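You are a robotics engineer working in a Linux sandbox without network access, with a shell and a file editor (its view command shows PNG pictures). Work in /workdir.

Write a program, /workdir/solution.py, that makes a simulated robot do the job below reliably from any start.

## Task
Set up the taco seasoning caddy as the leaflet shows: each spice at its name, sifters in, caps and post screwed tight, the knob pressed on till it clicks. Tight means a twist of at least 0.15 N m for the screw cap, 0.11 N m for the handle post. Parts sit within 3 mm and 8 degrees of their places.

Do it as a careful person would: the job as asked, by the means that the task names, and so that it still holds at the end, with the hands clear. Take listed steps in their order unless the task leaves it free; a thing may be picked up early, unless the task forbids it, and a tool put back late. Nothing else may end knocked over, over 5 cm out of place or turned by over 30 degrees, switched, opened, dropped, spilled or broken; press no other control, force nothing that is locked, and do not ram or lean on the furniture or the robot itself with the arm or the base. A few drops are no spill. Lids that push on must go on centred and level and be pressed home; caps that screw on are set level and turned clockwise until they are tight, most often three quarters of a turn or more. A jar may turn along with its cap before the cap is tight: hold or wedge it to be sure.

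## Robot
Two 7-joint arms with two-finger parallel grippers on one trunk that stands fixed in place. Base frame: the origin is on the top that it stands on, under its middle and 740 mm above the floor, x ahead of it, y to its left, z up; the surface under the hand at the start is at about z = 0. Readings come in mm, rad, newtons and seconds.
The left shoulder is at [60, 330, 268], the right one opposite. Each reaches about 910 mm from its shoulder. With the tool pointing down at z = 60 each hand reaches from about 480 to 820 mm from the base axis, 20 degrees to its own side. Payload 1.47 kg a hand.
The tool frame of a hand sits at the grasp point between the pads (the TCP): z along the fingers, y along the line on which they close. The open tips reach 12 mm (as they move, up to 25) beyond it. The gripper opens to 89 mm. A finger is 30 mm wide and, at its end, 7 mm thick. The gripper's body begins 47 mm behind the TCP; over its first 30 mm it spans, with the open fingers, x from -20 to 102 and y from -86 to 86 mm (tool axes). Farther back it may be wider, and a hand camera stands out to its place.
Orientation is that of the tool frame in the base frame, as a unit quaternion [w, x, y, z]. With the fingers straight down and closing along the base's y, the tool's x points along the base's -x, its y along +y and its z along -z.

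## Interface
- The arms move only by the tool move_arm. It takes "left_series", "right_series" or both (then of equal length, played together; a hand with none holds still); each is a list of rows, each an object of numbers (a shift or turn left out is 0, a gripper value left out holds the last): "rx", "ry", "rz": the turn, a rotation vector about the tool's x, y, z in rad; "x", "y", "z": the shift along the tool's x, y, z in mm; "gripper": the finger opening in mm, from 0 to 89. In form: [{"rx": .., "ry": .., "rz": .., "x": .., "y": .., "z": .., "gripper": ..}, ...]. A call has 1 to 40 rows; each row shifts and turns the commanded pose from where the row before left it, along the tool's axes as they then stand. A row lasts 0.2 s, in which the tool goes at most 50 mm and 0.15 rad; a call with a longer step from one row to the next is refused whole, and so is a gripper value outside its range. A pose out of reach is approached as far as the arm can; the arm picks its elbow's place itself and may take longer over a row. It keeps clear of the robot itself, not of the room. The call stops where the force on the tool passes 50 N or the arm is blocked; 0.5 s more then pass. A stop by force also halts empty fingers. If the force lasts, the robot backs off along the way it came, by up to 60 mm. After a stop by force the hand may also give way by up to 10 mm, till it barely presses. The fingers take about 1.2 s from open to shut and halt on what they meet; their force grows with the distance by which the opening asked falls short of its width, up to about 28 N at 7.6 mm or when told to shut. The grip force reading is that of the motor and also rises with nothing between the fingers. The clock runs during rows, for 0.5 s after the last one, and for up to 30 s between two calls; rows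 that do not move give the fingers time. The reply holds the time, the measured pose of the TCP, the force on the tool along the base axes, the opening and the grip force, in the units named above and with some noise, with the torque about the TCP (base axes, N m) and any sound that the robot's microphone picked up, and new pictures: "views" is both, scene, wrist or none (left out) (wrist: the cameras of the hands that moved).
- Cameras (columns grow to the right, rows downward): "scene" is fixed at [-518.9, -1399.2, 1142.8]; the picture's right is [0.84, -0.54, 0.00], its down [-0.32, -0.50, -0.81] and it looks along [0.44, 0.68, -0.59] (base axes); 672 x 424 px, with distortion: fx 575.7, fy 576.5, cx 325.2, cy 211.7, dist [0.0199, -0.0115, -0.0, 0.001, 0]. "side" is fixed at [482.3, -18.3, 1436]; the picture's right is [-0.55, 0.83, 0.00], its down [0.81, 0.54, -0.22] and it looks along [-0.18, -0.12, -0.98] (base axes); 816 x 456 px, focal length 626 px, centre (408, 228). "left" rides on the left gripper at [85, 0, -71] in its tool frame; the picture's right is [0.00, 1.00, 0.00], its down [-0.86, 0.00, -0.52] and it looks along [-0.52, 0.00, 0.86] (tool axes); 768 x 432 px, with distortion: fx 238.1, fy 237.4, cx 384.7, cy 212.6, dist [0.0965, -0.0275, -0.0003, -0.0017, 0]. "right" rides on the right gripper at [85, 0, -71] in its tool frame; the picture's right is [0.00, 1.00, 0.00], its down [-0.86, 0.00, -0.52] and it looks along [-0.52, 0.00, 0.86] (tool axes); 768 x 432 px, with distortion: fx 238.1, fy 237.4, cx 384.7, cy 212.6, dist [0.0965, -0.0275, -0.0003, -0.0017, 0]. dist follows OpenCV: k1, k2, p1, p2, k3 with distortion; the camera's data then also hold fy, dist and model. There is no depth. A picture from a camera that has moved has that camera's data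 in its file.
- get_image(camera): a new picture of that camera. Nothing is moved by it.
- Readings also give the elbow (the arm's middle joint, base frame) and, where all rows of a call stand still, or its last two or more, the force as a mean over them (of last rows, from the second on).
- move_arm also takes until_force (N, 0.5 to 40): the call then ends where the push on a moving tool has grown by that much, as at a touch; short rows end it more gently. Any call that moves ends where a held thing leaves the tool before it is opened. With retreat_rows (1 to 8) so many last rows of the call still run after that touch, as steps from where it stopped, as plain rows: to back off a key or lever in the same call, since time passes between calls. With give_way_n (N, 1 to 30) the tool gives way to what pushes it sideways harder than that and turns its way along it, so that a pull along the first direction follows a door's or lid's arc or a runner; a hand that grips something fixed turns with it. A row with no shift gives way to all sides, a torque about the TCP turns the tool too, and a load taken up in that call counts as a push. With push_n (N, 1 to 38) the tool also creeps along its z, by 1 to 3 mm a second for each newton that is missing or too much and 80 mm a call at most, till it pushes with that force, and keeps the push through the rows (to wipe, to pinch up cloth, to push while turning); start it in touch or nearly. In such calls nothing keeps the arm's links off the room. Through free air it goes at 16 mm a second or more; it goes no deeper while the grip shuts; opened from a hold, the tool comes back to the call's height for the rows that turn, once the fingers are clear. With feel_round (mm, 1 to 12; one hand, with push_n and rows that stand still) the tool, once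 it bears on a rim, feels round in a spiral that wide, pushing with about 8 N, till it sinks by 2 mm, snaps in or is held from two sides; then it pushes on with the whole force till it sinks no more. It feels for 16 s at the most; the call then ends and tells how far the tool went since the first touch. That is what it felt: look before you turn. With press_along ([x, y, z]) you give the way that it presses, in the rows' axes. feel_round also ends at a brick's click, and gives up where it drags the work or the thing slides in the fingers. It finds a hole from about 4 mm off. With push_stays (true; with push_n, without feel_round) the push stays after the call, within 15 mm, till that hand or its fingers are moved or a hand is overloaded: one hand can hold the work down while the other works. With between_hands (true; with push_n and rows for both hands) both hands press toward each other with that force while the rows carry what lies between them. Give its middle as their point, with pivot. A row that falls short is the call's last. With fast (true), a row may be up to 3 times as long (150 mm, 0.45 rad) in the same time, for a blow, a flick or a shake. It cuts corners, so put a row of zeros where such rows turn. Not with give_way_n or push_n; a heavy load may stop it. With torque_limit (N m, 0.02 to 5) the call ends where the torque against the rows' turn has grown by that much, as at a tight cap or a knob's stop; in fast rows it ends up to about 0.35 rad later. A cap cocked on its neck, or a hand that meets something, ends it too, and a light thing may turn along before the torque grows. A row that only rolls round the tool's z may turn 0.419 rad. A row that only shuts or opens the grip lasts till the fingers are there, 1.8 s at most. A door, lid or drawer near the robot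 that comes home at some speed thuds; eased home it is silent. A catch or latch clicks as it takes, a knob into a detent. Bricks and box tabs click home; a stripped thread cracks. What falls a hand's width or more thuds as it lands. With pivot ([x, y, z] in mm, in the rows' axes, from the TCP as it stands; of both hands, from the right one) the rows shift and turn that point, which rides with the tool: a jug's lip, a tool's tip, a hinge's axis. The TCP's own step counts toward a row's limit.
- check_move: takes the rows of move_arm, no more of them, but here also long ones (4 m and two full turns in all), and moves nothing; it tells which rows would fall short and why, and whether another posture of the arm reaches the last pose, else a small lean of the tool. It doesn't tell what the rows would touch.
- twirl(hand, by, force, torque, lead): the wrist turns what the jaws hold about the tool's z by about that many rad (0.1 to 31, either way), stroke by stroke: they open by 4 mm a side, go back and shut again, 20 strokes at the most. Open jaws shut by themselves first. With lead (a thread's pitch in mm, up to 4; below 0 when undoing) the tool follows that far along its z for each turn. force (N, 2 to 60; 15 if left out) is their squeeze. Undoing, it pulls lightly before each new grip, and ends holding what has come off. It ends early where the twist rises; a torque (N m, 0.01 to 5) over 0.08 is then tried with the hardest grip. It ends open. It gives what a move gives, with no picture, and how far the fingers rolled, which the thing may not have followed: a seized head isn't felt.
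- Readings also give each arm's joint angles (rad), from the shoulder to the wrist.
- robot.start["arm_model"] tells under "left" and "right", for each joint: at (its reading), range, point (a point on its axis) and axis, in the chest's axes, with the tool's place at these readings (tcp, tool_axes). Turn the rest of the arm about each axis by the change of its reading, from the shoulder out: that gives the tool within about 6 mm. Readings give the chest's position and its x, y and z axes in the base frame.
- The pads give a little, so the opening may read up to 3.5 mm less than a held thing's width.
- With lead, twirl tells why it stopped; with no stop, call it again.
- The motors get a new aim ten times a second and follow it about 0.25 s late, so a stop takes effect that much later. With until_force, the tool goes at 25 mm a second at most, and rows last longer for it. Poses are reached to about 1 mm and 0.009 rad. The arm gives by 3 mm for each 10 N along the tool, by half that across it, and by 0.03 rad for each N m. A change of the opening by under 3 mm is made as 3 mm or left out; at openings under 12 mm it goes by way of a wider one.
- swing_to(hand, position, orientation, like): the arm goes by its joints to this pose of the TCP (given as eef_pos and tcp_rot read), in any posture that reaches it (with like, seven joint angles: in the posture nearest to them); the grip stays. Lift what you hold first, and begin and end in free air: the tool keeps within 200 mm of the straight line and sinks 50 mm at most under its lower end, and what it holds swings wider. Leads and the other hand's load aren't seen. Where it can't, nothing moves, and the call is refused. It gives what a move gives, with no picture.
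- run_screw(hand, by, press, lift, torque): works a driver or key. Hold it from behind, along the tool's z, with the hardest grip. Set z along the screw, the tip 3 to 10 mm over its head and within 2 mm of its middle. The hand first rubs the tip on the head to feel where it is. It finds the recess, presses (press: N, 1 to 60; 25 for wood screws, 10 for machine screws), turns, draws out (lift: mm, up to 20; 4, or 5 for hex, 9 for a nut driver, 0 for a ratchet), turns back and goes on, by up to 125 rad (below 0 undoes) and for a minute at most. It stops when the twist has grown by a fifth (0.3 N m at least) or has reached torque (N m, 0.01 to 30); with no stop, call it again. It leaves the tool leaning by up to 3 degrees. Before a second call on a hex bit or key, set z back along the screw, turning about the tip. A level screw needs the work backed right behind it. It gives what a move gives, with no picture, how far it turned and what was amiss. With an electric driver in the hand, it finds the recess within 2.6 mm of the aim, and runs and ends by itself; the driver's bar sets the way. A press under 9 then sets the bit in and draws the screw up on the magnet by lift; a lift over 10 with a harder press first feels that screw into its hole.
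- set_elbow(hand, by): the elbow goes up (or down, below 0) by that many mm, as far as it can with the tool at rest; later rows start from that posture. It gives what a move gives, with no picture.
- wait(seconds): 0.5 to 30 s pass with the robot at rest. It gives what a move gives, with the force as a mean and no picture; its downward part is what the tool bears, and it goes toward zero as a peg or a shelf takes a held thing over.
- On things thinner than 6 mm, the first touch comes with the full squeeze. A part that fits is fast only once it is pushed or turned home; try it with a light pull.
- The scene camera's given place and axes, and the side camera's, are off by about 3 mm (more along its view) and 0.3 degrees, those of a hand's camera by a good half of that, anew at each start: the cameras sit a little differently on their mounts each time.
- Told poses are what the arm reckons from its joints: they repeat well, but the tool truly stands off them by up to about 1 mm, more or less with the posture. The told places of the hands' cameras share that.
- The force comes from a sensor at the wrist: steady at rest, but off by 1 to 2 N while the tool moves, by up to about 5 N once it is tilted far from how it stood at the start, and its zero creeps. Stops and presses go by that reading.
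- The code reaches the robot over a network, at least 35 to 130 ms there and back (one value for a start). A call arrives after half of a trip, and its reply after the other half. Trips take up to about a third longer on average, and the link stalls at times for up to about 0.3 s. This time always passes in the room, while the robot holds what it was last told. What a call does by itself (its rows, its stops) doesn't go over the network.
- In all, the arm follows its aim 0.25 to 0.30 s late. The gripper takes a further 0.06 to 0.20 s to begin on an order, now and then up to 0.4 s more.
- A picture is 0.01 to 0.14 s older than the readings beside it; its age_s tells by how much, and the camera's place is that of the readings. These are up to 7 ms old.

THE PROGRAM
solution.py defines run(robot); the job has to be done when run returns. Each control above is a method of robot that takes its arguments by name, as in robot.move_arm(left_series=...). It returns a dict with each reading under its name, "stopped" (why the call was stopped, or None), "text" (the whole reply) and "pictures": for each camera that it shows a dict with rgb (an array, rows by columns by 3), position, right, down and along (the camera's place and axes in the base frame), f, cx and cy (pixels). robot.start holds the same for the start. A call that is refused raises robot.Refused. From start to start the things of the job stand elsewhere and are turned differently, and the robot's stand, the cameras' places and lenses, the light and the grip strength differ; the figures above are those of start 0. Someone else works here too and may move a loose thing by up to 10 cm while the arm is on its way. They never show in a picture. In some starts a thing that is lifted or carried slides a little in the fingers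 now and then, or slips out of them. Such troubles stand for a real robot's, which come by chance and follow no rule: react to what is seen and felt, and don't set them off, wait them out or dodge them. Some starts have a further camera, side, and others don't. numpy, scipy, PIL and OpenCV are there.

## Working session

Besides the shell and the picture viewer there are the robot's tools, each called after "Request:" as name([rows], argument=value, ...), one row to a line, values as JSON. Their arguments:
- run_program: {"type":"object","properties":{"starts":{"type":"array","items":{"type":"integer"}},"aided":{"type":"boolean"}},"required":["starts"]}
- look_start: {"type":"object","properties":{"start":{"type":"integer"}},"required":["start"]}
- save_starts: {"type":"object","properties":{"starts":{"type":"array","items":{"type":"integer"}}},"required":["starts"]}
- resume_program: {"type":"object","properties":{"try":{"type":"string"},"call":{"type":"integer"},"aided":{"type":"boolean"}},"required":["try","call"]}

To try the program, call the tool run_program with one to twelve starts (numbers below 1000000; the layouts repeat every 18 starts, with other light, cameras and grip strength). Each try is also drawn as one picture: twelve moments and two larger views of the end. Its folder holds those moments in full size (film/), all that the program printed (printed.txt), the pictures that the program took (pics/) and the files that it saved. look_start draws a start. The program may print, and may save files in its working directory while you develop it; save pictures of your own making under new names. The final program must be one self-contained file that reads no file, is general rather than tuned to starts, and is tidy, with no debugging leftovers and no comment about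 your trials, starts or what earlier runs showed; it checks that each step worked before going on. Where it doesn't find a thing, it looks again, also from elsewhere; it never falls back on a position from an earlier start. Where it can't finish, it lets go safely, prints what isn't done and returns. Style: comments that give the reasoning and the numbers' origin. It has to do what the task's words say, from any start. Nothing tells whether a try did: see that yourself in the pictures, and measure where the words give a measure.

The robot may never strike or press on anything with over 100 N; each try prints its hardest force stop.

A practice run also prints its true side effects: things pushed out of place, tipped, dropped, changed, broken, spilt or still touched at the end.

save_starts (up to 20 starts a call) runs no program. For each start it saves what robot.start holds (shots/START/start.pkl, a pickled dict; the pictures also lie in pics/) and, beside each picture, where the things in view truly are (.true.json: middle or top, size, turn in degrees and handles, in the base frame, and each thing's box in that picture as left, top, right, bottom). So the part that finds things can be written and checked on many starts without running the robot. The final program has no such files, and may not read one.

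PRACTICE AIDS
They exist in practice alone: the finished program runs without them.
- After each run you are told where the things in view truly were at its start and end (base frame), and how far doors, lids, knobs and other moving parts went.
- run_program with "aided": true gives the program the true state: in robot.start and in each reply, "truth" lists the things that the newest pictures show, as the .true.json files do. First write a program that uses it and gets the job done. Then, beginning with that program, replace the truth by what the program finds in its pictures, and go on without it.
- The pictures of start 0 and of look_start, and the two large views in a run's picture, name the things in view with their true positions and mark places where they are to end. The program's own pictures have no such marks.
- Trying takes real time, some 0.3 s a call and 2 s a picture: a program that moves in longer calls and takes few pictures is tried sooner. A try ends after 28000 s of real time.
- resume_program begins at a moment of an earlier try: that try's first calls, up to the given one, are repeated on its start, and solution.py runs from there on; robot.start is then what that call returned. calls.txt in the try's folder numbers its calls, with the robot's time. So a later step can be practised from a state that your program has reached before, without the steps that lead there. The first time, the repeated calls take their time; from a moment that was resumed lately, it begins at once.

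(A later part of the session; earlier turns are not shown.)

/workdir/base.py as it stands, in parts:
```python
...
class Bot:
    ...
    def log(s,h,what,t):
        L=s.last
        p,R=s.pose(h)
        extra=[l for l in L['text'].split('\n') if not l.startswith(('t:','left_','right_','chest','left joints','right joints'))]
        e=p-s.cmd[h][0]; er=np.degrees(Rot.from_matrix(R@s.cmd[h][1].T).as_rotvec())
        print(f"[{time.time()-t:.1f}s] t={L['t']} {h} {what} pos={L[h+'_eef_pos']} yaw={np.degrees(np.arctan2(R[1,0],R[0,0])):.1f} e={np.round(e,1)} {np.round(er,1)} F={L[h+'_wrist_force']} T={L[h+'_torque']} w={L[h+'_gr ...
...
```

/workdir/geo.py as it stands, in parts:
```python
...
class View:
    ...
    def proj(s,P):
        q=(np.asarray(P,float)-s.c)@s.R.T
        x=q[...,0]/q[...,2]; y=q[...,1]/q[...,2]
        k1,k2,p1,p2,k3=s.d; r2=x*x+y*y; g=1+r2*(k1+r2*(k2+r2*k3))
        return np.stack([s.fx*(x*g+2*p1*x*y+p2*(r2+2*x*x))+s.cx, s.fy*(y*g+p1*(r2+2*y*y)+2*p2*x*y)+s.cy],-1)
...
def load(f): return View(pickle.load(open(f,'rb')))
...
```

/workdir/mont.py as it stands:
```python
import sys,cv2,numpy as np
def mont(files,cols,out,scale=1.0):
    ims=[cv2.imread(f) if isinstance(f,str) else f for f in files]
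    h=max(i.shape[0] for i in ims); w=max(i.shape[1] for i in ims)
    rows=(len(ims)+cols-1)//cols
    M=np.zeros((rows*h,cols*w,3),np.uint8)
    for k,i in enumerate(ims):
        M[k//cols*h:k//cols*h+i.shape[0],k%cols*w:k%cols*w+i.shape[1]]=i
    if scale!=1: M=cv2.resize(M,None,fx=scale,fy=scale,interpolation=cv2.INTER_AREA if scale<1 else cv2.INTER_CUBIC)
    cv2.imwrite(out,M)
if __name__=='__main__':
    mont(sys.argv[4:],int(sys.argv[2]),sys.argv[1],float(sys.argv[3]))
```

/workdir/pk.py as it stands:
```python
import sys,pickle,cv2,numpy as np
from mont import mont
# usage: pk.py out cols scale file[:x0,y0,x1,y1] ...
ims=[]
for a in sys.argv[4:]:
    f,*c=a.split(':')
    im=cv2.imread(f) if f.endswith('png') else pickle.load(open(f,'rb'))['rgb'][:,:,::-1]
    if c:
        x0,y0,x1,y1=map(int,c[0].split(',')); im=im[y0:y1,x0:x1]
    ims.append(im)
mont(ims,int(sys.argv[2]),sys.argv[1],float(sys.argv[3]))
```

Request:
run_program(starts=[102,103,104,105,106,107,116,117,118,119,120,132], aided=true)

```text
start 102: the program ran to its end; ended at 238 s after 224 calls; force stops 0; side effects: none; picture: runs/013_start102/film.png
truly, at the start (base frame, mm): chilli shaker middle [494.0, 205.0, 46.0], turned 45.0 degrees; cumin shaker middle [189.0, 279.0, 41.0], turned 136.0 degrees; paprika shaker middle [190.0, 167.0, 41.0], turned 90.0 degrees; garlic shaker middle [315.0, 216.0, 48.0], turned 70.0 degrees; oregano shaker middle [465.0, 122.0, 48.0], turned 113.0 degrees; sifter insert middle [256.0, -391.0, 14.0], turned 49.0 degrees; sifter insert middle [174.0, -248.0, 7.0], turned 87.0 degrees; sifter insert middle [270.0, -312.0, 14.0], turned 3.0 degrees; sifter insert middle [313.0, -247.0, 14.0], turned 90.0 degrees; sifter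 insert middle [317.0, -315.0, 14.0], turned -90.0 degrees; screw cap middle [383.0, -240.0, 19.0], turned -90.0 degrees; screw cap middle [383.0, -315.0, 19.0], turned -90.0 degrees; screw cap middle [370.0, -417.0, 19.0], turned -162.0 degrees; screw cap middle [448.0, -240.0, 19.0], turned -90.0 degrees; screw cap middle [469.0, -320.0, 19.0], turned -86.0 degrees; handle post middle [440.0, 290.0, 76.0], turned -90.0 degrees
truly, at the end (base frame, mm): chilli shaker middle [494.0, 205.0, 46.0], turned 45.0 degrees; cumin shaker middle [189.0, 279.0, 41.0], turned 136.0 degrees; paprika shaker middle [190.0, 167.0, 41.0], turned 90.0 degrees; garlic shaker middle [316.0, 216.0, 48.0], turned 70.0 degrees; oregano shaker middle [465.0, 122.0, 48.0], turned 113.0 degrees; sifter insert middle [256.0, -391.0, 14.0], turned 49.0 degrees; sifter insert middle [174.0, -248.0, 7.0], turned 87.0 degrees; sifter insert middle [270.0, -312.0, 14.0], turned 3.0 degrees; sifter insert middle [314.0, -248.0, 14.0], turned 90.0 degrees; sifter insert middle [318.0, -315.0, 14.0], turned -90.0 degrees; screw cap middle [383.0, -239.0, 19.0], turned -90.0 degrees; screw cap middle [384.0, -315.0, 19.0], turned -90.0 degrees; screw cap middle [371.0, -416.0, 19.0], turned -162.0 degrees; screw cap middle [448.0, -240.0, 19.0], turned -90.0 degrees; screw cap middle [469.0, -320.0, 19.0], turned -86.0 degrees; handle post middle [440.0, 290.0, 76.0], turned -90.0 degrees

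start 103: the program ran to its end; ended at 266 s after 235 calls; force stops 1, the hardest at 50 N; side effects: none; picture: runs/013_start103/film.png
truly, at the start (base frame, mm): chilli shaker middle [456.0, 119.0, 48.0], turned 12.0 degrees; cumin shaker middle [181.0, 247.0, 41.0], turned 159.0 degrees; paprika shaker middle [175.0, 92.0, 41.0], turned -77.0 degrees; garlic shaker middle [329.0, 216.0, 48.0], turned -99.0 degrees; oregano shaker middle [466.0, 181.0, 48.0], turned 175.0 degrees; sifter insert middle [289.0, -310.0, 14.0], turned 105.0 degrees; sifter insert middle [252.0, -365.0, 14.0], turned -90.0 degrees; sifter insert middle [176.0, -333.0, 7.0], turned -85.0 degrees; sifter insert middle [174.0, -272.0, 7.0], turned 69.0 degrees; sifter insert middle [315.0, -413.0, 14.0], turned -32.0 degrees; screw cap middle [383.0, -290.0, 19.0], turned -90.0 degrees; screw cap middle [383.0, -365.0, 19.0], turned -90.0 degrees; screw cap middle [356.0, -486.0, 17.0], turned 124.0 degrees; screw cap middle [448.0, -290.0, 19.0], turned -90.0 degrees; screw cap middle [480.0, -374.0, 19.0], turned 33.0 degrees; handle post middle [465.0, 245.0, 76.0], turned -97.0 degrees
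truly, at the end (base frame, mm): chilli shaker middle [456.0, 119.0, 48.0], turned 12.0 degrees; cumin shaker middle [181.0, 247.0, 41.0], turned 159.0 degrees; paprika shaker middle [175.0, 91.0, 41.0], turned -77.0 degrees; garlic shaker middle [329.0, 216.0, 48.0], turned -99.0 degrees; oregano shaker middle [466.0, 181.0, 48.0], turned 175.0 degrees; sifter insert middle [289.0, -310.0, 14.0], turned 105.0 degrees; sifter insert middle [252.0, -365.0, 14.0], turned -90.0 degrees; sifter insert middle [176.0, -333.0, 7.0], turned -85.0 degrees; sifter insert middle [174.0, -272.0, 7.0], turned 69.0 degrees; sifter insert middle [316.0, -412.0, 14.0], turned -32.0 degrees; screw cap middle [384.0, -290.0, 19.0], turned -90.0 degrees; screw cap middle [383.0, -365.0, 19.0], turned -90.0 degrees; screw cap middle [356.0, -486.0, 17.0], turned 124.0 degrees; screw cap middle [442.0, -315.0, 19.0], turned -92.0 degrees; screw cap middle [480.0, -374.0, 19.0], turned 33.0 degrees; handle post middle [465.0, 245.0, 76.0], turned -97.0 degrees

start 104: the program ran to its end; ended at 219 s after 204 calls; force stops 0; side effects: none; picture: runs/013_start104/film.png
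truly, at the start (base frame, mm): chilli shaker middle [414.0, 183.0, 48.0], turned -18.0 degrees; cumin shaker middle [229.0, 295.0, 48.0], turned -36.0 degrees; paprika shaker middle [178.0, 119.0, 48.0], turned 16.0 degrees; garlic shaker middle [249.0, 118.0, 48.0], turned 40.0 degrees; oregano shaker middle [306.0, 307.0, 48.0], turned -5.0 degrees; sifter insert middle [160.0, -252.0, 12.0], turned 28.0 degrees; sifter insert middle [202.0, -315.0, 14.0], turned -90.0 degrees; sifter insert middle [202.0, -390.0, 14.0], turned -90.0 degrees; sifter insert middle [249.0, -207.0, 14.0], turned 29.0 degrees; sifter insert middle [258.0, -339.0, 14.0], turned 60.0 degrees; screw cap middle [333.0, -240.0, 19.0], turned -90.0 degrees; screw cap middle [338.0, -326.0, 19.0], turned -6.0 degrees; screw cap middle [273.0, -414.0, 19.0], turned 52.0 degrees; screw cap middle [434.0, -229.0, 19.0], turned -57.0 degrees; screw cap middle [398.0, -315.0, 19.0], turned -90.0 degrees; handle post middle [390.0, 290.0, 76.0], turned -90.0 degrees
truly, at the end (base frame, mm): chilli shaker middle [414.0, 183.0, 48.0], turned -18.0 degrees; cumin shaker middle [229.0, 295.0, 48.0], turned -36.0 degrees; paprika shaker middle [179.0, 119.0, 48.0], turned 16.0 degrees; garlic shaker middle [249.0, 118.0, 48.0], turned 40.0 degrees; oregano shaker middle [306.0, 307.0, 48.0], turned -5.0 degrees; sifter insert middle [160.0, -252.0, 12.0], turned 28.0 degrees; sifter insert middle [202.0, -315.0, 14.0], turned -90.0 degrees; sifter insert middle [202.0, -390.0, 14.0], turned -90.0 degrees; sifter insert middle [249.0, -207.0, 14.0], turned 29.0 degrees; sifter insert middle [258.0, -339.0, 14.0], turned 60.0 degrees; screw cap middle [333.0, -239.0, 19.0], turned -90.0 degrees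; screw cap middle [338.0, -326.0, 19.0], turned -6.0 degrees; screw cap middle [273.0, -414.0, 19.0], turned 52.0 degrees; screw cap middle [434.0, -229.0, 19.0], turned -57.0 degrees; screw cap middle [398.0, -315.0, 19.0], turned -90.0 degrees; handle post middle [390.0, 290.0, 76.0], turned -90.0 degrees

start 105: the program ran to its end; ended at 273 s after 244 calls; force stops 0; side effects: none; picture: runs/013_start105/film.png
truly, at the start (base frame, mm): chilli shaker middle [416.0, 487.0, 48.0], turned 52.0 degrees; cumin shaker middle [270.0, 540.0, 48.0], turned -92.0 degrees; paprika shaker middle [328.0, 475.0, 48.0], turned 43.0 degrees; garlic shaker middle [164.0, 488.0, 41.0], turned -33.0 degrees; oregano shaker middle [457.0, 392.0, 48.0], turned -146.0 degrees; sifter insert middle [252.0, 38.0, 14.0], turned 107.0 degrees; sifter insert middle [172.0, -36.0, 7.0], turned -61.0 degrees; sifter insert middle [284.0, -128.0, 14.0], turned -30.0 degrees; sifter insert middle [313.0, 46.0, 14.0], turned 95.0 degrees; sifter insert middle [317.0, -65.0, 14.0], turned -90.0 degrees; screw cap middle [383.0, 10.0, 19.0], turned -90.0 degrees; screw cap middle [383.0, -65.0, 19.0], turned -90.0 degrees; screw cap middle [352.0, -162.0, 19.0], turned -179.0 degrees; screw cap middle [463.0, 12.0, 19.0], turned 109.0 degrees; screw cap middle [448.0, -65.0, 19.0], turned -90.0 degrees; handle post middle [440.0, 543.0, 76.0], turned -89.0 degrees
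truly, at the end (base frame, mm): chilli shaker middle [416.0, 487.0, 48.0], turned 52.0 degrees; cumin shaker middle [271.0, 540.0, 48.0], turned -92.0 degrees; paprika shaker middle [328.0, 475.0, 48.0], turned 43.0 degrees; garlic shaker middle [164.0, 488.0, 41.0], turned -33.0 degrees; oregano shaker middle [457.0, 392.0, 48.0], turned -146.0 degrees; sifter insert middle [251.0, 39.0, 14.0], turned 107.0 degrees; sifter insert middle [172.0, -35.0, 7.0], turned -61.0 degrees; sifter insert middle [284.0, -128.0, 14.0], turned -30.0 degrees; sifter insert middle [313.0, 46.0, 14.0], turned 95.0 degrees; sifter insert middle [317.0, -65.0, 14.0], turned -90.0 degrees; screw cap middle [383.0, 10.0, 19.0], turned -90.0 degrees; screw cap middle [383.0, -66.0, 19.0], turned -90.0 degrees; screw cap middle [353.0, -162.0, 19.0], turned -178.0 degrees; screw cap middle [463.0, 12.0, 19.0], turned 109.0 degrees; screw cap middle [448.0, -65.0, 19.0], turned -90.0 degrees; handle post middle [440.0, 543.0, 76.0], turned -89.0 degrees

start 106: the program ran to its end; ended at 276 s after 244 calls; force stops 0; side effects: none; picture: runs/013_start106/film.png
truly, at the start (base frame, mm): chilli shaker middle [393.0, 328.0, 48.0], turned -105.0 degrees; cumin shaker middle [313.0, 326.0, 48.0], turned -16.0 degrees; paprika shaker middle [171.0, 187.0, 41.0], turned -88.0 degrees; garlic shaker middle [286.0, 254.0, 48.0], turned -156.0 degrees; oregano shaker middle [462.0, 173.0, 48.0], turned -51.0 degrees; sifter insert middle [174.0, -221.0, 7.0], turned 153.0 degrees; sifter insert middle [246.0, -288.0, 14.0], turned -173.0 degrees; sifter insert middle [313.0, -318.0, 14.0], turned -119.0 degrees; sifter insert middle [279.0, -218.0, 14.0],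 turned -179.0 degrees; sifter insert middle [317.0, -265.0, 14.0], turned -90.0 degrees; screw cap middle [383.0, -190.0, 19.0], turned -90.0 degrees; screw cap middle [383.0, -265.0, 19.0], turned -90.0 degrees; screw cap middle [383.0, -340.0, 19.0], turned -90.0 degrees; screw cap middle [479.0, -191.0, 19.0], turned 165.0 degrees; screw cap middle [492.0, -272.0, 17.0], turned -166.0 degrees; handle post middle [468.0, 330.0, 76.0], turned -94.0 degrees
truly, at the end (base frame, mm): chilli shaker middle [393.0, 328.0, 48.0], turned -105.0 degrees; cumin shaker middle [314.0, 326.0, 48.0], turned -16.0 degrees; paprika shaker middle [171.0, 187.0, 41.0], turned -88.0 degrees; garlic shaker middle [286.0, 254.0, 48.0], turned -156.0 degrees; oregano shaker middle [463.0, 173.0, 48.0], turned -51.0 degrees; sifter insert middle [174.0, -221.0, 7.0], turned 153.0 degrees; sifter insert middle [246.0, -288.0, 14.0], turned -173.0 degrees; sifter insert middle [313.0, -318.0, 14.0], turned -119.0 degrees; sifter insert middle [279.0, -218.0, 14.0], turned -179.0 degrees; sifter insert middle [317.0, -265.0, 14.0], turned -90.0 degrees; screw cap middle [383.0, -190.0, 19.0], turned -85.0 degrees; screw cap middle [383.0, -265.0, 19.0], turned -90.0 degrees; screw cap middle [384.0, -339.0, 19.0], turned -90.0 degrees; screw cap middle [479.0, -191.0, 19.0], turned 165.0 degrees; screw cap middle [492.0, -272.0, 17.0], turned -166.0 degrees; handle post middle [468.0, 330.0, 76.0], turned -94.0 degrees

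start 107: the program ran to its end; ended at 267 s after 229 calls; force stops 0; side effects: none; picture: runs/013_start107/film.png
truly, at the start (base frame, mm): chilli shaker middle [367.0, 251.0, 48.0], turned -59.0 degrees; cumin shaker middle [200.0, 336.0, 45.0], turned 9.0 degrees; paprika shaker middle [270.0, 265.0, 48.0], turned -90.0 degrees; garlic shaker middle [177.0, 148.0, 41.0], turned 46.0 degrees; oregano shaker middle [468.0, 272.0, 48.0], turned -94.0 degrees; sifter insert middle [319.0, -346.0, 14.0], turned -15.0 degrees; sifter insert middle [177.0, -172.0, 7.0], turned -90.0 degrees; sifter insert middle [249.0, -191.0, 14.0], turned -49.0 degrees; sifter insert middle [317.0, -190.0, 14.0], turned -90.0 degrees; sifter insert middle [262.0, -287.0, 14.0], turned 51.0 degrees; screw cap middle [383.0, -190.0, 19.0], turned -90.0 degrees; screw cap middle [383.0, -265.0, 19.0], turned -90.0 degrees; screw cap middle [397.0, -365.0, 19.0], turned -31.0 degrees; screw cap middle [481.0, -198.0, 19.0], turned 127.0 degrees; screw cap middle [448.0, -265.0, 19.0], turned -90.0 degrees; handle post middle [440.0, 340.0, 76.0], turned -90.0 degrees
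truly, at the end (base frame, mm): chilli shaker middle [368.0, 251.0, 48.0], turned -59.0 degrees; cumin shaker middle [200.0, 336.0, 45.0], turned 9.0 degrees; paprika shaker middle [283.0, 209.0, 48.0], turned -92.0 degrees; garlic shaker middle [177.0, 148.0, 41.0], turned 46.0 degrees; oregano shaker middle [468.0, 273.0, 48.0], turned -94.0 degrees; sifter insert middle [319.0, -346.0, 14.0], turned -15.0 degrees; sifter insert middle [177.0, -172.0, 7.0], turned -90.0 degrees; sifter insert middle [249.0, -191.0, 14.0], turned -50.0 degrees; sifter insert middle [317.0, -190.0, 14.0], turned -90.0 degrees; sifter insert middle [262.0, -287.0, 14.0], turned 51.0 degrees; screw cap middle [383.0, -190.0, 19.0], turned -90.0 degrees; screw cap middle [384.0, -265.0, 19.0], turned -90.0 degrees; screw cap middle [397.0, -365.0, 19.0], turned -31.0 degrees; screw cap middle [481.0, -198.0, 19.0], turned 127.0 degrees; screw cap middle [448.0, -265.0, 19.0], turned -90.0 degrees; handle post middle [440.0, 340.0, 76.0], turned -90.0 degrees

start 116: the program ran to its end; ended at 263 s after 215 calls; force stops 0; side effects: none; picture: runs/013_start116/film.png
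truly, at the start (base frame, mm): chilli shaker middle [531.0, 188.0, 21.0], turned 3.0 degrees; cumin shaker middle [325.0, 248.0, 48.0], turned -166.0 degrees; paprika shaker middle [302.0, 127.0, 48.0], turned 70.0 degrees; garlic shaker middle [171.0, 193.0, 41.0], turned -176.0 degrees; oregano shaker middle [452.0, 108.0, 48.0], turned 64.0 degrees; sifter insert middle [263.0, -272.0, 14.0], turned -81.0 degrees; sifter insert middle [246.0, -390.0, 14.0], turned 177.0 degrees; sifter insert middle [252.0, -440.0, 14.0], turned -90.0 degrees; sifter insert middle [306.0, -435.0, 14.0], turned -82.0 degrees; sifter insert middle [182.0, -344.0, 7.0], turned -7.0 degrees; screw cap middle [383.0, -290.0, 19.0], turned -90.0 degrees; screw cap middle [396.0, -369.0, 19.0], turned 86.0 degrees; screw cap middle [311.0, -517.0, 12.0], turned 53.0 degrees; screw cap middle [448.0, -290.0, 19.0], turned -90.0 degrees; screw cap middle [464.0, -358.0, 19.0], turned -157.0 degrees; handle post middle [440.0, 240.0, 76.0], turned -90.0 degrees
truly, at the end (base frame, mm): chilli shaker middle [531.0, 188.0, 21.0], turned 3.0 degrees; cumin shaker middle [326.0, 246.0, 48.0], turned -166.0 degrees; paprika shaker middle [379.0, 91.0, 48.0], turned 79.0 degrees; garlic shaker middle [171.0, 193.0, 41.0], turned -176.0 degrees; oregano shaker middle [452.0, 108.0, 48.0], turned 64.0 degrees; sifter insert middle [263.0, -272.0, 14.0], turned -81.0 degrees; sifter insert middle [246.0, -390.0, 14.0], turned 176.0 degrees; sifter insert middle [252.0, -440.0, 14.0], turned -90.0 degrees; sifter insert middle [306.0, -435.0, 14.0], turned -82.0 degrees; sifter insert middle [182.0, -344.0, 7.0], turned -7.0 degrees; screw cap middle [384.0, -290.0, 19.0], turned -90.0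 degrees; screw cap middle [396.0, -370.0, 19.0], turned 86.0 degrees; screw cap middle [311.0, -518.0, 12.0], turned 53.0 degrees; screw cap middle [448.0, -290.0, 19.0], turned -90.0 degrees; screw cap middle [464.0, -358.0, 19.0], turned -157.0 degrees; handle post middle [440.0, 240.0, 76.0], turned -90.0 degrees

start 117: the program ran to its end; ended at 277 s after 238 calls; force stops 0; side effects: none; picture: runs/013_start117/film.png
truly, at the start (base frame, mm): chilli shaker middle [436.0, 244.0, 48.0], turned -117.0 degrees; cumin shaker middle [320.0, 347.0, 48.0], turned 63.0 degrees; paprika shaker middle [235.0, 281.0, 48.0], turned -180.0 degrees; garlic shaker middle [250.0, 182.0, 48.0], turned -132.0 degrees; oregano shaker middle [357.0, 242.0, 48.0], turned -144.0 degrees; sifter insert middle [251.0, -168.0, 14.0], turned -124.0 degrees; sifter insert middle [218.0, -245.0, 14.0], turned -137.0 degrees; sifter insert middle [248.0, -309.0, 14.0], turned -133.0 degrees; sifter insert middle [317.0, -190.0, 14.0], turned -90.0 degrees; sifter insert middle [317.0, -265.0, 14.0], turned -90.0 degrees; screw cap middle [383.0, -190.0, 19.0], turned -90.0 degrees; screw cap middle [383.0, -265.0, 19.0], turned -90.0 degrees; screw cap middle [325.0, -360.0, 19.0], turned -119.0 degrees; screw cap middle [475.0, -180.0, 19.0], turned 158.0 degrees; screw cap middle [467.0, -295.0, 19.0], turned 44.0 degrees; handle post middle [436.0, 351.0, 76.0], turned -90.0 degrees
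truly, at the end (base frame, mm): chilli shaker middle [436.0, 244.0, 48.0], turned -117.0 degrees; cumin shaker middle [321.0, 346.0, 48.0], turned 63.0 degrees; paprika shaker middle [235.0, 281.0, 48.0], turned -180.0 degrees; garlic shaker middle [236.0, 184.0, 48.0], turned -132.0 degrees; oregano shaker middle [358.0, 241.0, 48.0], turned -144.0 degrees; sifter insert middle [252.0, -168.0, 14.0], turned -124.0 degrees; sifter insert middle [218.0, -245.0, 14.0], turned -137.0 degrees; sifter insert middle [248.0, -309.0, 14.0], turned -133.0 degrees; sifter insert middle [317.0, -190.0, 14.0], turned -90.0 degrees; sifter insert middle [317.0, -265.0, 14.0], turned -90.0 degrees; screw cap middle [383.0, -189.0, 19.0], turned -90.0 degrees; screw cap middle [383.0, -265.0, 19.0], turned -90.0 degrees; screw cap middle [326.0, -359.0, 19.0], turned -119.0 degrees; screw cap middle [475.0, -180.0, 19.0], turned 158.0 degrees; screw cap middle [467.0, -295.0, 19.0], turned 44.0 degrees; handle post middle [436.0, 351.0, 76.0], turned -90.0 degrees

start 118: the program ran to its end; ended at 259 s after 224 calls; force stops 0; side effects: none; picture: runs/013_start118/film.png
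truly, at the start (base frame, mm): chilli shaker middle [439.0, 295.0, 48.0], turned -57.0 degrees; cumin shaker middle [175.0, 426.0, 41.0], turned -47.0 degrees; paprika shaker middle [282.0, 370.0, 48.0], turned -72.0 degrees; garlic shaker middle [206.0, 308.0, 45.0], turned -76.0 degrees; oregano shaker middle [407.0, 378.0, 48.0], turned -129.0 degrees; sifter insert middle [240.0, -55.0, 14.0], turned 17.0 degrees; sifter insert middle [248.0, -132.0, 14.0], turned 98.0 degrees; sifter insert middle [303.0, -221.0, 14.0], turned 13.0 degrees; sifter insert middle [245.0, -234.0, 14.0], turned 29.0 degrees; sifter insert middle [317.0, -165.0, 14.0], turned -90.0 degrees; screw cap middle [383.0, -90.0, 19.0], turned -90.0 degrees; screw cap middle [383.0, -165.0, 19.0], turned -90.0 degrees; screw cap middle [373.0, -293.0, 16.0], turned -36.0 degrees; screw cap middle [448.0, -90.0, 19.0], turned -90.0 degrees; screw cap middle [461.0, -159.0, 19.0], turned -118.0 degrees; handle post middle [441.0, 456.0, 76.0], turned -89.0 degrees
truly, at the end (base frame, mm): chilli shaker middle [440.0, 295.0, 48.0], turned -57.0 degrees; cumin shaker middle [175.0, 426.0, 41.0], turned -47.0 degrees; paprika shaker middle [282.0, 370.0, 48.0], turned -72.0 degrees; garlic shaker middle [206.0, 308.0, 45.0], turned -76.0 degrees; oregano shaker middle [407.0, 378.0, 48.0], turned -129.0 degrees; sifter insert middle [240.0, -54.0, 14.0], turned 17.0 degrees; sifter insert middle [248.0, -131.0, 14.0], turned 98.0 degrees; sifter insert middle [303.0, -221.0, 14.0], turned 13.0 degrees; sifter insert middle [245.0, -234.0, 14.0], turned 29.0 degrees; sifter insert middle [317.0, -165.0, 14.0], turned -90.0 degrees; screw cap middle [383.0, -90.0, 19.0], turned -90.0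 degrees; screw cap middle [383.0, -164.0, 19.0], turned -90.0 degrees; screw cap middle [373.0, -293.0, 16.0], turned -36.0 degrees; screw cap middle [448.0, -90.0, 19.0], turned -90.0 degrees; screw cap middle [461.0, -159.0, 19.0], turned -118.0 degrees; handle post middle [441.0, 456.0, 76.0], turned -89.0 degrees

start 119: the program ran to its end; ended at 232 s after 197 calls; force stops 0; side effects: none; picture: runs/013_start119/film.png
truly, at the start (base frame, mm): chilli shaker middle [405.0, 256.0, 48.0], turned 89.0 degrees; cumin shaker middle [245.0, 242.0, 48.0], turned 49.0 degrees; paprika shaker middle [177.0, 59.0, 41.0], turned 176.0 degrees; garlic shaker middle [263.0, 98.0, 48.0], turned 46.0 degrees; oregano shaker middle [478.0, 145.0, 48.0], turned 162.0 degrees; sifter insert middle [279.0, -293.0, 14.0], turned -92.0 degrees; sifter insert middle [243.0, -348.0, 14.0], turned 30.0 degrees; sifter insert middle [252.0, -440.0, 14.0], turned -90.0 degrees; sifter insert middle [175.0, -355.0, 7.0], turned -113.0 degrees; sifter insert middle [174.0, -273.0, 7.0], turned 157.0 degrees; screw cap middle [383.0, -290.0, 19.0], turned -90.0 degrees; screw cap middle [383.0, -365.0, 19.0], turned -90.0 degrees; screw cap middle [319.0, -473.0, 19.0], turned -119.0 degrees; screw cap middle [448.0, -290.0, 19.0], turned -90.0 degrees; screw cap middle [457.0, -417.0, 19.0], turned -22.0 degrees; handle post middle [462.0, 238.0, 76.0], turned -91.0 degrees
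truly, at the end (base frame, mm): chilli shaker middle [405.0, 256.0, 48.0], turned 89.0 degrees; cumin shaker middle [245.0, 242.0, 48.0], turned 49.0 degrees; paprika shaker middle [146.0, -57.0, 21.0], turned -114.0 degrees; garlic shaker middle [264.0, 111.0, 48.0], turned 44.0 degrees; oregano shaker middle [478.0, 145.0, 48.0], turned 162.0 degrees; sifter insert middle [279.0, -293.0, 14.0], turned -92.0 degrees; sifter insert middle [243.0, -348.0, 14.0], turned 30.0 degrees; sifter insert middle [252.0, -440.0, 14.0], turned -90.0 degrees; sifter insert middle [175.0, -355.0, 7.0], turned -113.0 degrees; sifter insert middle [174.0, -273.0, 7.0], turned 157.0 degrees; screw cap middle [383.0, -290.0, 19.0], turned -90.0 degrees; screw cap middle [383.0, -365.0, 19.0], turned -90.0 degrees; screw cap middle [320.0, -472.0, 19.0], turned -119.0 degrees; screw cap middle [448.0, -290.0, 19.0], turned -90.0 degrees; screw cap middle [457.0, -417.0, 19.0], turned -23.0 degrees; handle post middle [462.0, 238.0, 76.0], turned -91.0 degrees

start 120: the program ran to its end; ended at 234 s after 224 calls; force stops 0; side effects: none; picture: runs/013_start120/film.png
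truly, at the start (base frame, mm): chilli shaker middle [494.0, 205.0, 46.0], turned 45.0 degrees; cumin shaker middle [189.0, 279.0, 41.0], turned 136.0 degrees; paprika shaker middle [190.0, 167.0, 41.0], turned 90.0 degrees; garlic shaker middle [315.0, 216.0, 48.0], turned 70.0 degrees; oregano shaker middle [465.0, 122.0, 48.0], turned 113.0 degrees; sifter insert middle [256.0, -391.0, 14.0], turned 49.0 degrees; sifter insert middle [174.0, -248.0, 7.0], turned 87.0 degrees; sifter insert middle [270.0, -312.0, 14.0], turned 3.0 degrees; sifter insert middle [313.0, -247.0, 14.0], turned 90.0 degrees; sifter insert middle [317.0, -315.0, 14.0], turned -90.0 degrees; screw cap middle [383.0, -240.0, 19.0], turned -90.0 degrees; screw cap middle [383.0, -315.0, 19.0], turned -90.0 degrees; screw cap middle [370.0, -417.0, 19.0], turned -162.0 degrees; screw cap middle [448.0, -240.0, 19.0], turned -90.0 degrees; screw cap middle [469.0, -320.0, 19.0], turned -86.0 degrees; handle post middle [440.0, 290.0, 76.0], turned -90.0 degrees
truly, at the end (base frame, mm): chilli shaker middle [494.0, 205.0, 46.0], turned 45.0 degrees; cumin shaker middle [189.0, 279.0, 41.0], turned 136.0 degrees; paprika shaker middle [190.0, 167.0, 41.0], turned 90.0 degrees; garlic shaker middle [316.0, 216.0, 48.0], turned 70.0 degrees; oregano shaker middle [465.0, 122.0, 48.0], turned 113.0 degrees; sifter insert middle [256.0, -391.0, 14.0], turned 49.0 degrees; sifter insert middle [174.0, -248.0, 7.0], turned 87.0 degrees; sifter insert middle [270.0, -312.0, 14.0], turned 3.0 degrees; sifter insert middle [314.0, -247.0, 14.0], turned 90.0 degrees; sifter insert middle [317.0, -316.0, 14.0], turned -90.0 degrees; screw cap middle [383.0, -241.0, 19.0], turned -90.0 degrees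; screw cap middle [383.0, -316.0, 19.0], turned -90.0 degrees; screw cap middle [370.0, -416.0, 19.0], turned -161.0 degrees; screw cap middle [448.0, -240.0, 19.0], turned -90.0 degrees; screw cap middle [469.0, -320.0, 19.0], turned -86.0 degrees; handle post middle [440.0, 290.0, 76.0], turned -90.0 degrees

start 132: the program ran to its end; ended at 210 s after 178 calls; force stops 0; side effects: none; picture: runs/013_start132/film.png
truly, at the start (base frame, mm): chilli shaker middle [364.0, 345.0, 48.0], turned -85.0 degrees; cumin shaker middle [178.0, 339.0, 41.0], turned -46.0 degrees; paprika shaker middle [282.0, 235.0, 48.0], turned 19.0 degrees; garlic shaker middle [166.0, 219.0, 41.0], turned 124.0 degrees; oregano shaker middle [450.0, 272.0, 48.0], turned 87.0 degrees; sifter insert middle [299.0, -203.0, 14.0], turned 50.0 degrees; sifter insert middle [175.0, -147.0, 7.0], turned 120.0 degrees; sifter insert middle [242.0, -289.0, 14.0], turned -4.0 degrees; sifter insert middle [300.0, -353.0, 14.0], turned 89.0 degrees; sifter insert middle [174.0, -228.0, 7.0], turned -26.0 degrees; screw cap middle [383.0, -190.0, 19.0], turned -90.0 degrees; screw cap middle [383.0, -265.0, 19.0], turned -90.0 degrees; screw cap middle [408.0, -397.0, 15.0], turned 24.0 degrees; screw cap middle [448.0, -190.0, 19.0], turned -90.0 degrees; screw cap middle [474.0, -297.0, 19.0], turned -44.0 degrees; handle post middle [458.0, 345.0, 76.0], turned -93.0 degrees
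truly, at the end (base frame, mm): chilli shaker middle [364.0, 345.0, 48.0], turned -85.0 degrees; cumin shaker middle [178.0, 339.0, 41.0], turned -46.0 degrees; paprika shaker middle [282.0, 234.0, 48.0], turned 19.0 degrees; garlic shaker middle [166.0, 219.0, 41.0], turned 124.0 degrees; oregano shaker middle [450.0, 272.0, 48.0], turned 87.0 degrees; sifter insert middle [299.0, -204.0, 14.0], turned 50.0 degrees; sifter insert middle [174.0, -147.0, 7.0], turned 120.0 degrees; sifter insert middle [242.0, -289.0, 14.0], turned -4.0 degrees; sifter insert middle [300.0, -353.0, 14.0], turned 89.0 degrees; sifter insert middle [174.0, -228.0, 7.0], turned -26.0 degrees; screw cap middle [383.0, -190.0, 19.0], turned -90.0 degrees; screw cap middle [383.0, -266.0, 19.0], turned -90.0 degrees; screw cap middle [408.0, -397.0, 15.0], turned 24.0 degrees; screw cap middle [449.0, -191.0, 19.0], turned -90.0 degrees; screw cap middle [474.0, -297.0, 19.0], turned -44.0 degrees; handle post middle [458.0, 345.0, 76.0], turned -93.0 degrees
```

```bash
cd /workdir
cat > tmp/rel.py <<'EOF'
import glob,re,numpy as np
for d in sorted(glob.glob('/workdir/runs/013_*')):
    n=0; out=[]; ref=None
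    for l in open(d+'/log.txt'):
        if l.startswith('REL') and 'unseen' not in l:
            v=np.array(re.search(r'\[(.*)\]',l).group(1).split(),float); tilt=int(re.search(r'tilt (\d+)',l).group(1))
            if 'shut' in l: ref=v; n+=1
            elif 'leg' in l and (np.abs(v-ref).max()>2 or tilt>2): out.append(f'#{n} '+l.strip()[4:]+f' d={(v-ref).round(1)}')
        elif l.startswith(('DROP','MOVED','MISSED','  ->')) or 'passed its' in l: out.append(f'#{n} '+l.strip()[:230])
    print(d[-8:],n,'lifts'); [print('    ',o) for o in out]
EOF
python3 tmp/rel.py
```

```text
start102 9 lifts
start103 10 lifts
     #7 [3.1s] t=213.3 right n=2  pos=[448.4, -290.2, 51.5] yaw=-29.8 e=[ 0.4 -0.2 13.5] [0.  0.6 0.2] F=[-0.2, 0.5, 2.6] T=[-0.09, 0.04, -0.01] w=56.9 gf=0.7 ['stops so far: 1, the hardest at 50 N', 'stopped in row 2 (right hand): the fo
     #8 MISSED
start104 8 lifts
start105 10 lifts
start106 10 lifts
     #3 leg1 oregano shaker [-1.1 -0.5 26.6] tilt 0 w 42.0 t 84.0 d=[0.  0.2 5.4]
     #3 leg2 oregano shaker [-1.   0.2 27.5] tilt 0 w 42.0 t 85.9 d=[0.1 0.9 6.3]
     #3 leg3 oregano shaker [-1.1 -0.3 27.1] tilt 0 w 42.0 t 87.9 d=[0.  0.4 5.9]
start107 9 lifts
     #2 DROP paprika shaker 3 stopped in row 5 (left hand): the held thing left the tool; the commanded pose is now the measured one [271.1, 264.8, 122.5] 66.5
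     #2 -> [([270.0, 265.0, 48.0], 0)]
     #4 MOVED paprika shaker [270.0, 265.0, 48.0] [[283.0, 209.0, 48.0]]
start116 9 lifts
     #5 MISSED
start117 10 lifts
     #5 DROP garlic shaker 0 stopped in row 5 (left hand): the held thing left the tool; the commanded pose is now the measured one [249.6, 182.7, 189.1] 126.3
     #5 -> [([236.0, 184.0, 48.0], 0)]
start118 9 lifts
     #9 leg0 sifter insert [-1.2 -0.5 28.5] tilt 0 w 32.8 t 242.3 d=[-0.4 -0.6  2.8]
     #9 leg1 sifter insert [-1.3  0.1 29.3] tilt 0 w 32.8 t 244.5 d=[-0.5  0.   3.6]
     #9 leg2 sifter insert [-1.1  0.9 29. ] tilt 0 w 32.8 t 246.7 d=[-0.3  0.8  3.3]
     #9 leg3 sifter insert [-1.   0.1 29.4] tilt 0 w 32.8 t 248.5 d=[-0.2  0.   3.7]
start119 8 lifts
     #1 DROP paprika shaker 0 stopped in row 6 (left hand): the held thing left the tool; the commanded pose is now the measured one [177.3, 59.8, 222.5] 37.7
     #1 -> [([146.0, -57.0, 21.0], 90)]
     #2 MOVED paprika shaker [177.0, 59.0, 41.0] [[146.0, -57.0, 21.0]]
     #3 DROP garlic shaker 0 stopped in row 6 (left hand): the held thing left the tool; the commanded pose is now the measured one [262.6, 98.3, 202.4] 83.2
     #3 -> [([264.0, 111.0, 48.0], 0)]
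start120 9 lifts
start132 7 lifts
     #1 DROP paprika shaker 0 stopped in row 6 (left hand): the held thing left the tool; the commanded pose is now the measured one [280.9, 235.1, 230.1] 38.7
     #1 -> [([283.0, 235.0, 48.0], 0)]
     #2 leg2 paprika shaker [ 0.8  0.1 25.9] tilt 0 w 42.0 t 56.5 d=[-0.2 -0.8  5.1]
     #2 leg3 paprika shaker [ 0.   0.8 25.7] tilt 0 w 42.0 t 58.5 d=[-1.  -0.1  4.9]
```

```bash
cd /workdir
cat > tmp/col.py <<'EOF'
import sys,glob; sys.path.insert(0,'/workdir')
from geo import *
np.set_printoptions(linewidth=200,suppress=True)
for d in sorted(glob.glob('runs/013_*'))[:12]:
    V=[load(f'{d}/left_{k}.pkl') for k in 'A0 A1 A2 A3 A4 K0 K1 K2 K3'.split()]
    T={}
    for v in V:
        for t in v.truth: T[t['name']]=t
    def col(v,P):
        uv=v.proj(P)
        if not(10<uv[0]<758 and 10<uv[1]<245): return None
        x,y=uv.round().astype(int); return np.median(v.rgb[y-4:y+5,x-4:x+5].reshape(-1,3),0)
    post=np.array(T['handle post']['centre'])
    out=[]
    for v in V[:]:
        c=col(v,[post[0]-70,post[1]-100,7]); out.append('-' if c is None else '%d,%d,%d'%tuple(c))
    print(d[-3:],'mat',' '.join(out),'| mean',' '.join('%d'%v.rgb.mean() for v in V))
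    s=''
    for n in('chilli','paprika','cumin','garlic','oregano'):
        P=np.array(T[n+' shaker']['centre'])+[0,0,12]; cs=[c for c in(col(v,P) for v in V[:5]) if c is not None]
        s+=f' {n} {np.median(cs,0).astype(int)}'
    px=np.concatenate([v.rgb[:240:4,::4].reshape(-1,3) for v in V[:5]]).astype(float); w=px[(px[:,0]>px[:,2]*1.6)&(px[:,1]>px[:,0]*0.55)]
    print('    wood',np.median(w,0),s)
EOF
python3 tmp/col.py
```

```text
102 mat - - 206,200,189 - - 196,190,179 - 185,179,168 - | mean 104 103 100 97 97 98 85 95 101
    wood [140. 104.  56.]  chilli [118  42  29] paprika [169  81  31] cumin [95 69 33] garlic [211 191 145] oregano [87 94 42]
103 mat - - 178,171,155 157,149,132 - 157,149,133 - 171,164,146 - | mean 82 89 92 94 98 88 80 90 82
    wood [117.  84.  36.]  chilli [111  35  16] paprika [156  70  15] cumin [78 53 15] garlic [180 162 115] oregano [75 81 34]
104 mat - - 179,176,167 - - 173,170,160 - 171,168,158 - | mean 92 82 88 99 90 100 89 91 83
    wood [122.  91.  45.]  chilli [119  41  26] paprika [158  73  21] cumin [76 53 17] garlic [178 167 125] oregano [70 78 21]
105 mat 192,195,185 172,173,162 - - - - - 179,182,173 - | mean 100 107 109 102 98 94 106 108 103
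    wood [138. 107.  52.]  chilli [128  51  35] paprika [163  74  11] cumin [89 62 14] garlic [142 139  94] oregano [ 85 102  36]
106 mat - 197,186,174 186,176,164 - - 172,162,151 - 173,162,151 - | mean 86 88 89 86 90 80 79 80 84
    wood [125.  87.  39.]  chilli [126  38  18] paprika [148  66  14] cumin [91 61 23] garlic [179 160 116] oregano [74 80 22]
107 mat - 76,24,11 124,26,7 - - 76,29,14 - 60,30,18 - | mean 86 77 89 93 77 87 81 88 84
    wood [116.  82.  35.]  chilli [117  31  12] paprika [155  66  12] cumin [68 46 15] garlic [163 148 104] oregano [75 80 24]
116 mat - - 204,208,207 171,173,170 - 182,185,183 - 167,169,167 - | mean 104 110 109 109 102 112 101 98 111
    wood [141. 111.  65.]  chilli [195 176 168] paprika [183  87  27] cumin [103  76  36] garlic [184 181 141] oregano [ 88 102  41]
117 mat - 59,62,38 78,89,35 - - 56,56,16 - 44,47,19 - | mean 88 92 98 89 88 86 84 81 80
    wood [124.  94.  49.]  chilli [129  36  19] paprika [165  75  17] cumin [94 65 24] garlic [181 175 136] oregano [79 93 31]
118 mat 194,190,173 182,178,162 - - - 185,179,163 - 172,168,153 - | mean 98 95 104 95 99 95 107 86 97
    wood [131.  97.  45.]  chilli [126  37  14] paprika [174  75   9] cumin [80 58 24] garlic [167 156 109] oregano [86 94 25]
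119 mat - - 200,210,197 173,180,166 - 191,200,186 - 184,192,178 - | mean 104 110 108 112 114 119 105 107 113
    wood [144. 116.  59.]  chilli [137  45  23] paprika [179  92  25] cumin [100  78  31] garlic [199 198 147] oregano [ 88 107  44]
120 mat - - 184,179,167 - - 146,141,130 - 172,165,153 - | mean 90 94 89 95 91 88 86 92 88
    wood [124.  90.  43.]  chilli [108  36  22] paprika [149  69  20] cumin [83 61 29] garlic [182 164 122] oregano [77 85 28]
132 mat - 204,190,172 190,177,160 - - 177,165,148 - 169,157,141 - | mean 87 88 91 92 88 88 85 86 90
    wood [129.  90.  37.]  chilli [135  31   9] paprika [182  75   8] cumin [84 56 14] garlic [159 141  94] oregano [86 87 30]
```

```bash
cd /workdir; ls runs/003_start6/*.pkl runs/006_start6/*.pkl | xargs -n1 basename | tr '\n' ' '; python3 pk.py tmp/m.png 4 1.3 runs/003_start6/{sifter,cap}_{under,side}.pkl:234,70,584,330 runs/006_start6/k_above*.pkl:200,0,550,260 runs/013_start102/right_G{0_2,4_2}.pkl:210,100,560,360
```

```text
caddy0.pkl caddy1.pkl caddy2.pkl caddy3.pkl caddy4.pkl caddy5.pkl caddy6.pkl caddy7.pkl cap_hand.pkl cap_side.pkl cap_under.pkl sifter_hand.pkl sifter_side.pkl sifter_under.pkl c_done.pkl c_on.pkl c_pre.pkl c_tw0.pkl c_tw1.pkl k_above.pkl k_above2.pkl k_above3.pkl p_done.pkl p_on.pkl p_pre.pkl p_tw0.pkl p_tw1.pkl s_done.pkl Traceback (most recent call last):
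  File "/workdir/pk.py", line 7, in <module>
    im=cv2.imread(f) if f.endswith('png') else pickle.load(open(f,'rb'))['rgb'][:,:,::-1]
                                                           ~~~~^^^^^^^^
FileNotFoundError: [Errno 2] No such file or directory: 'runs/006_start6/k_above*.pkl'
```

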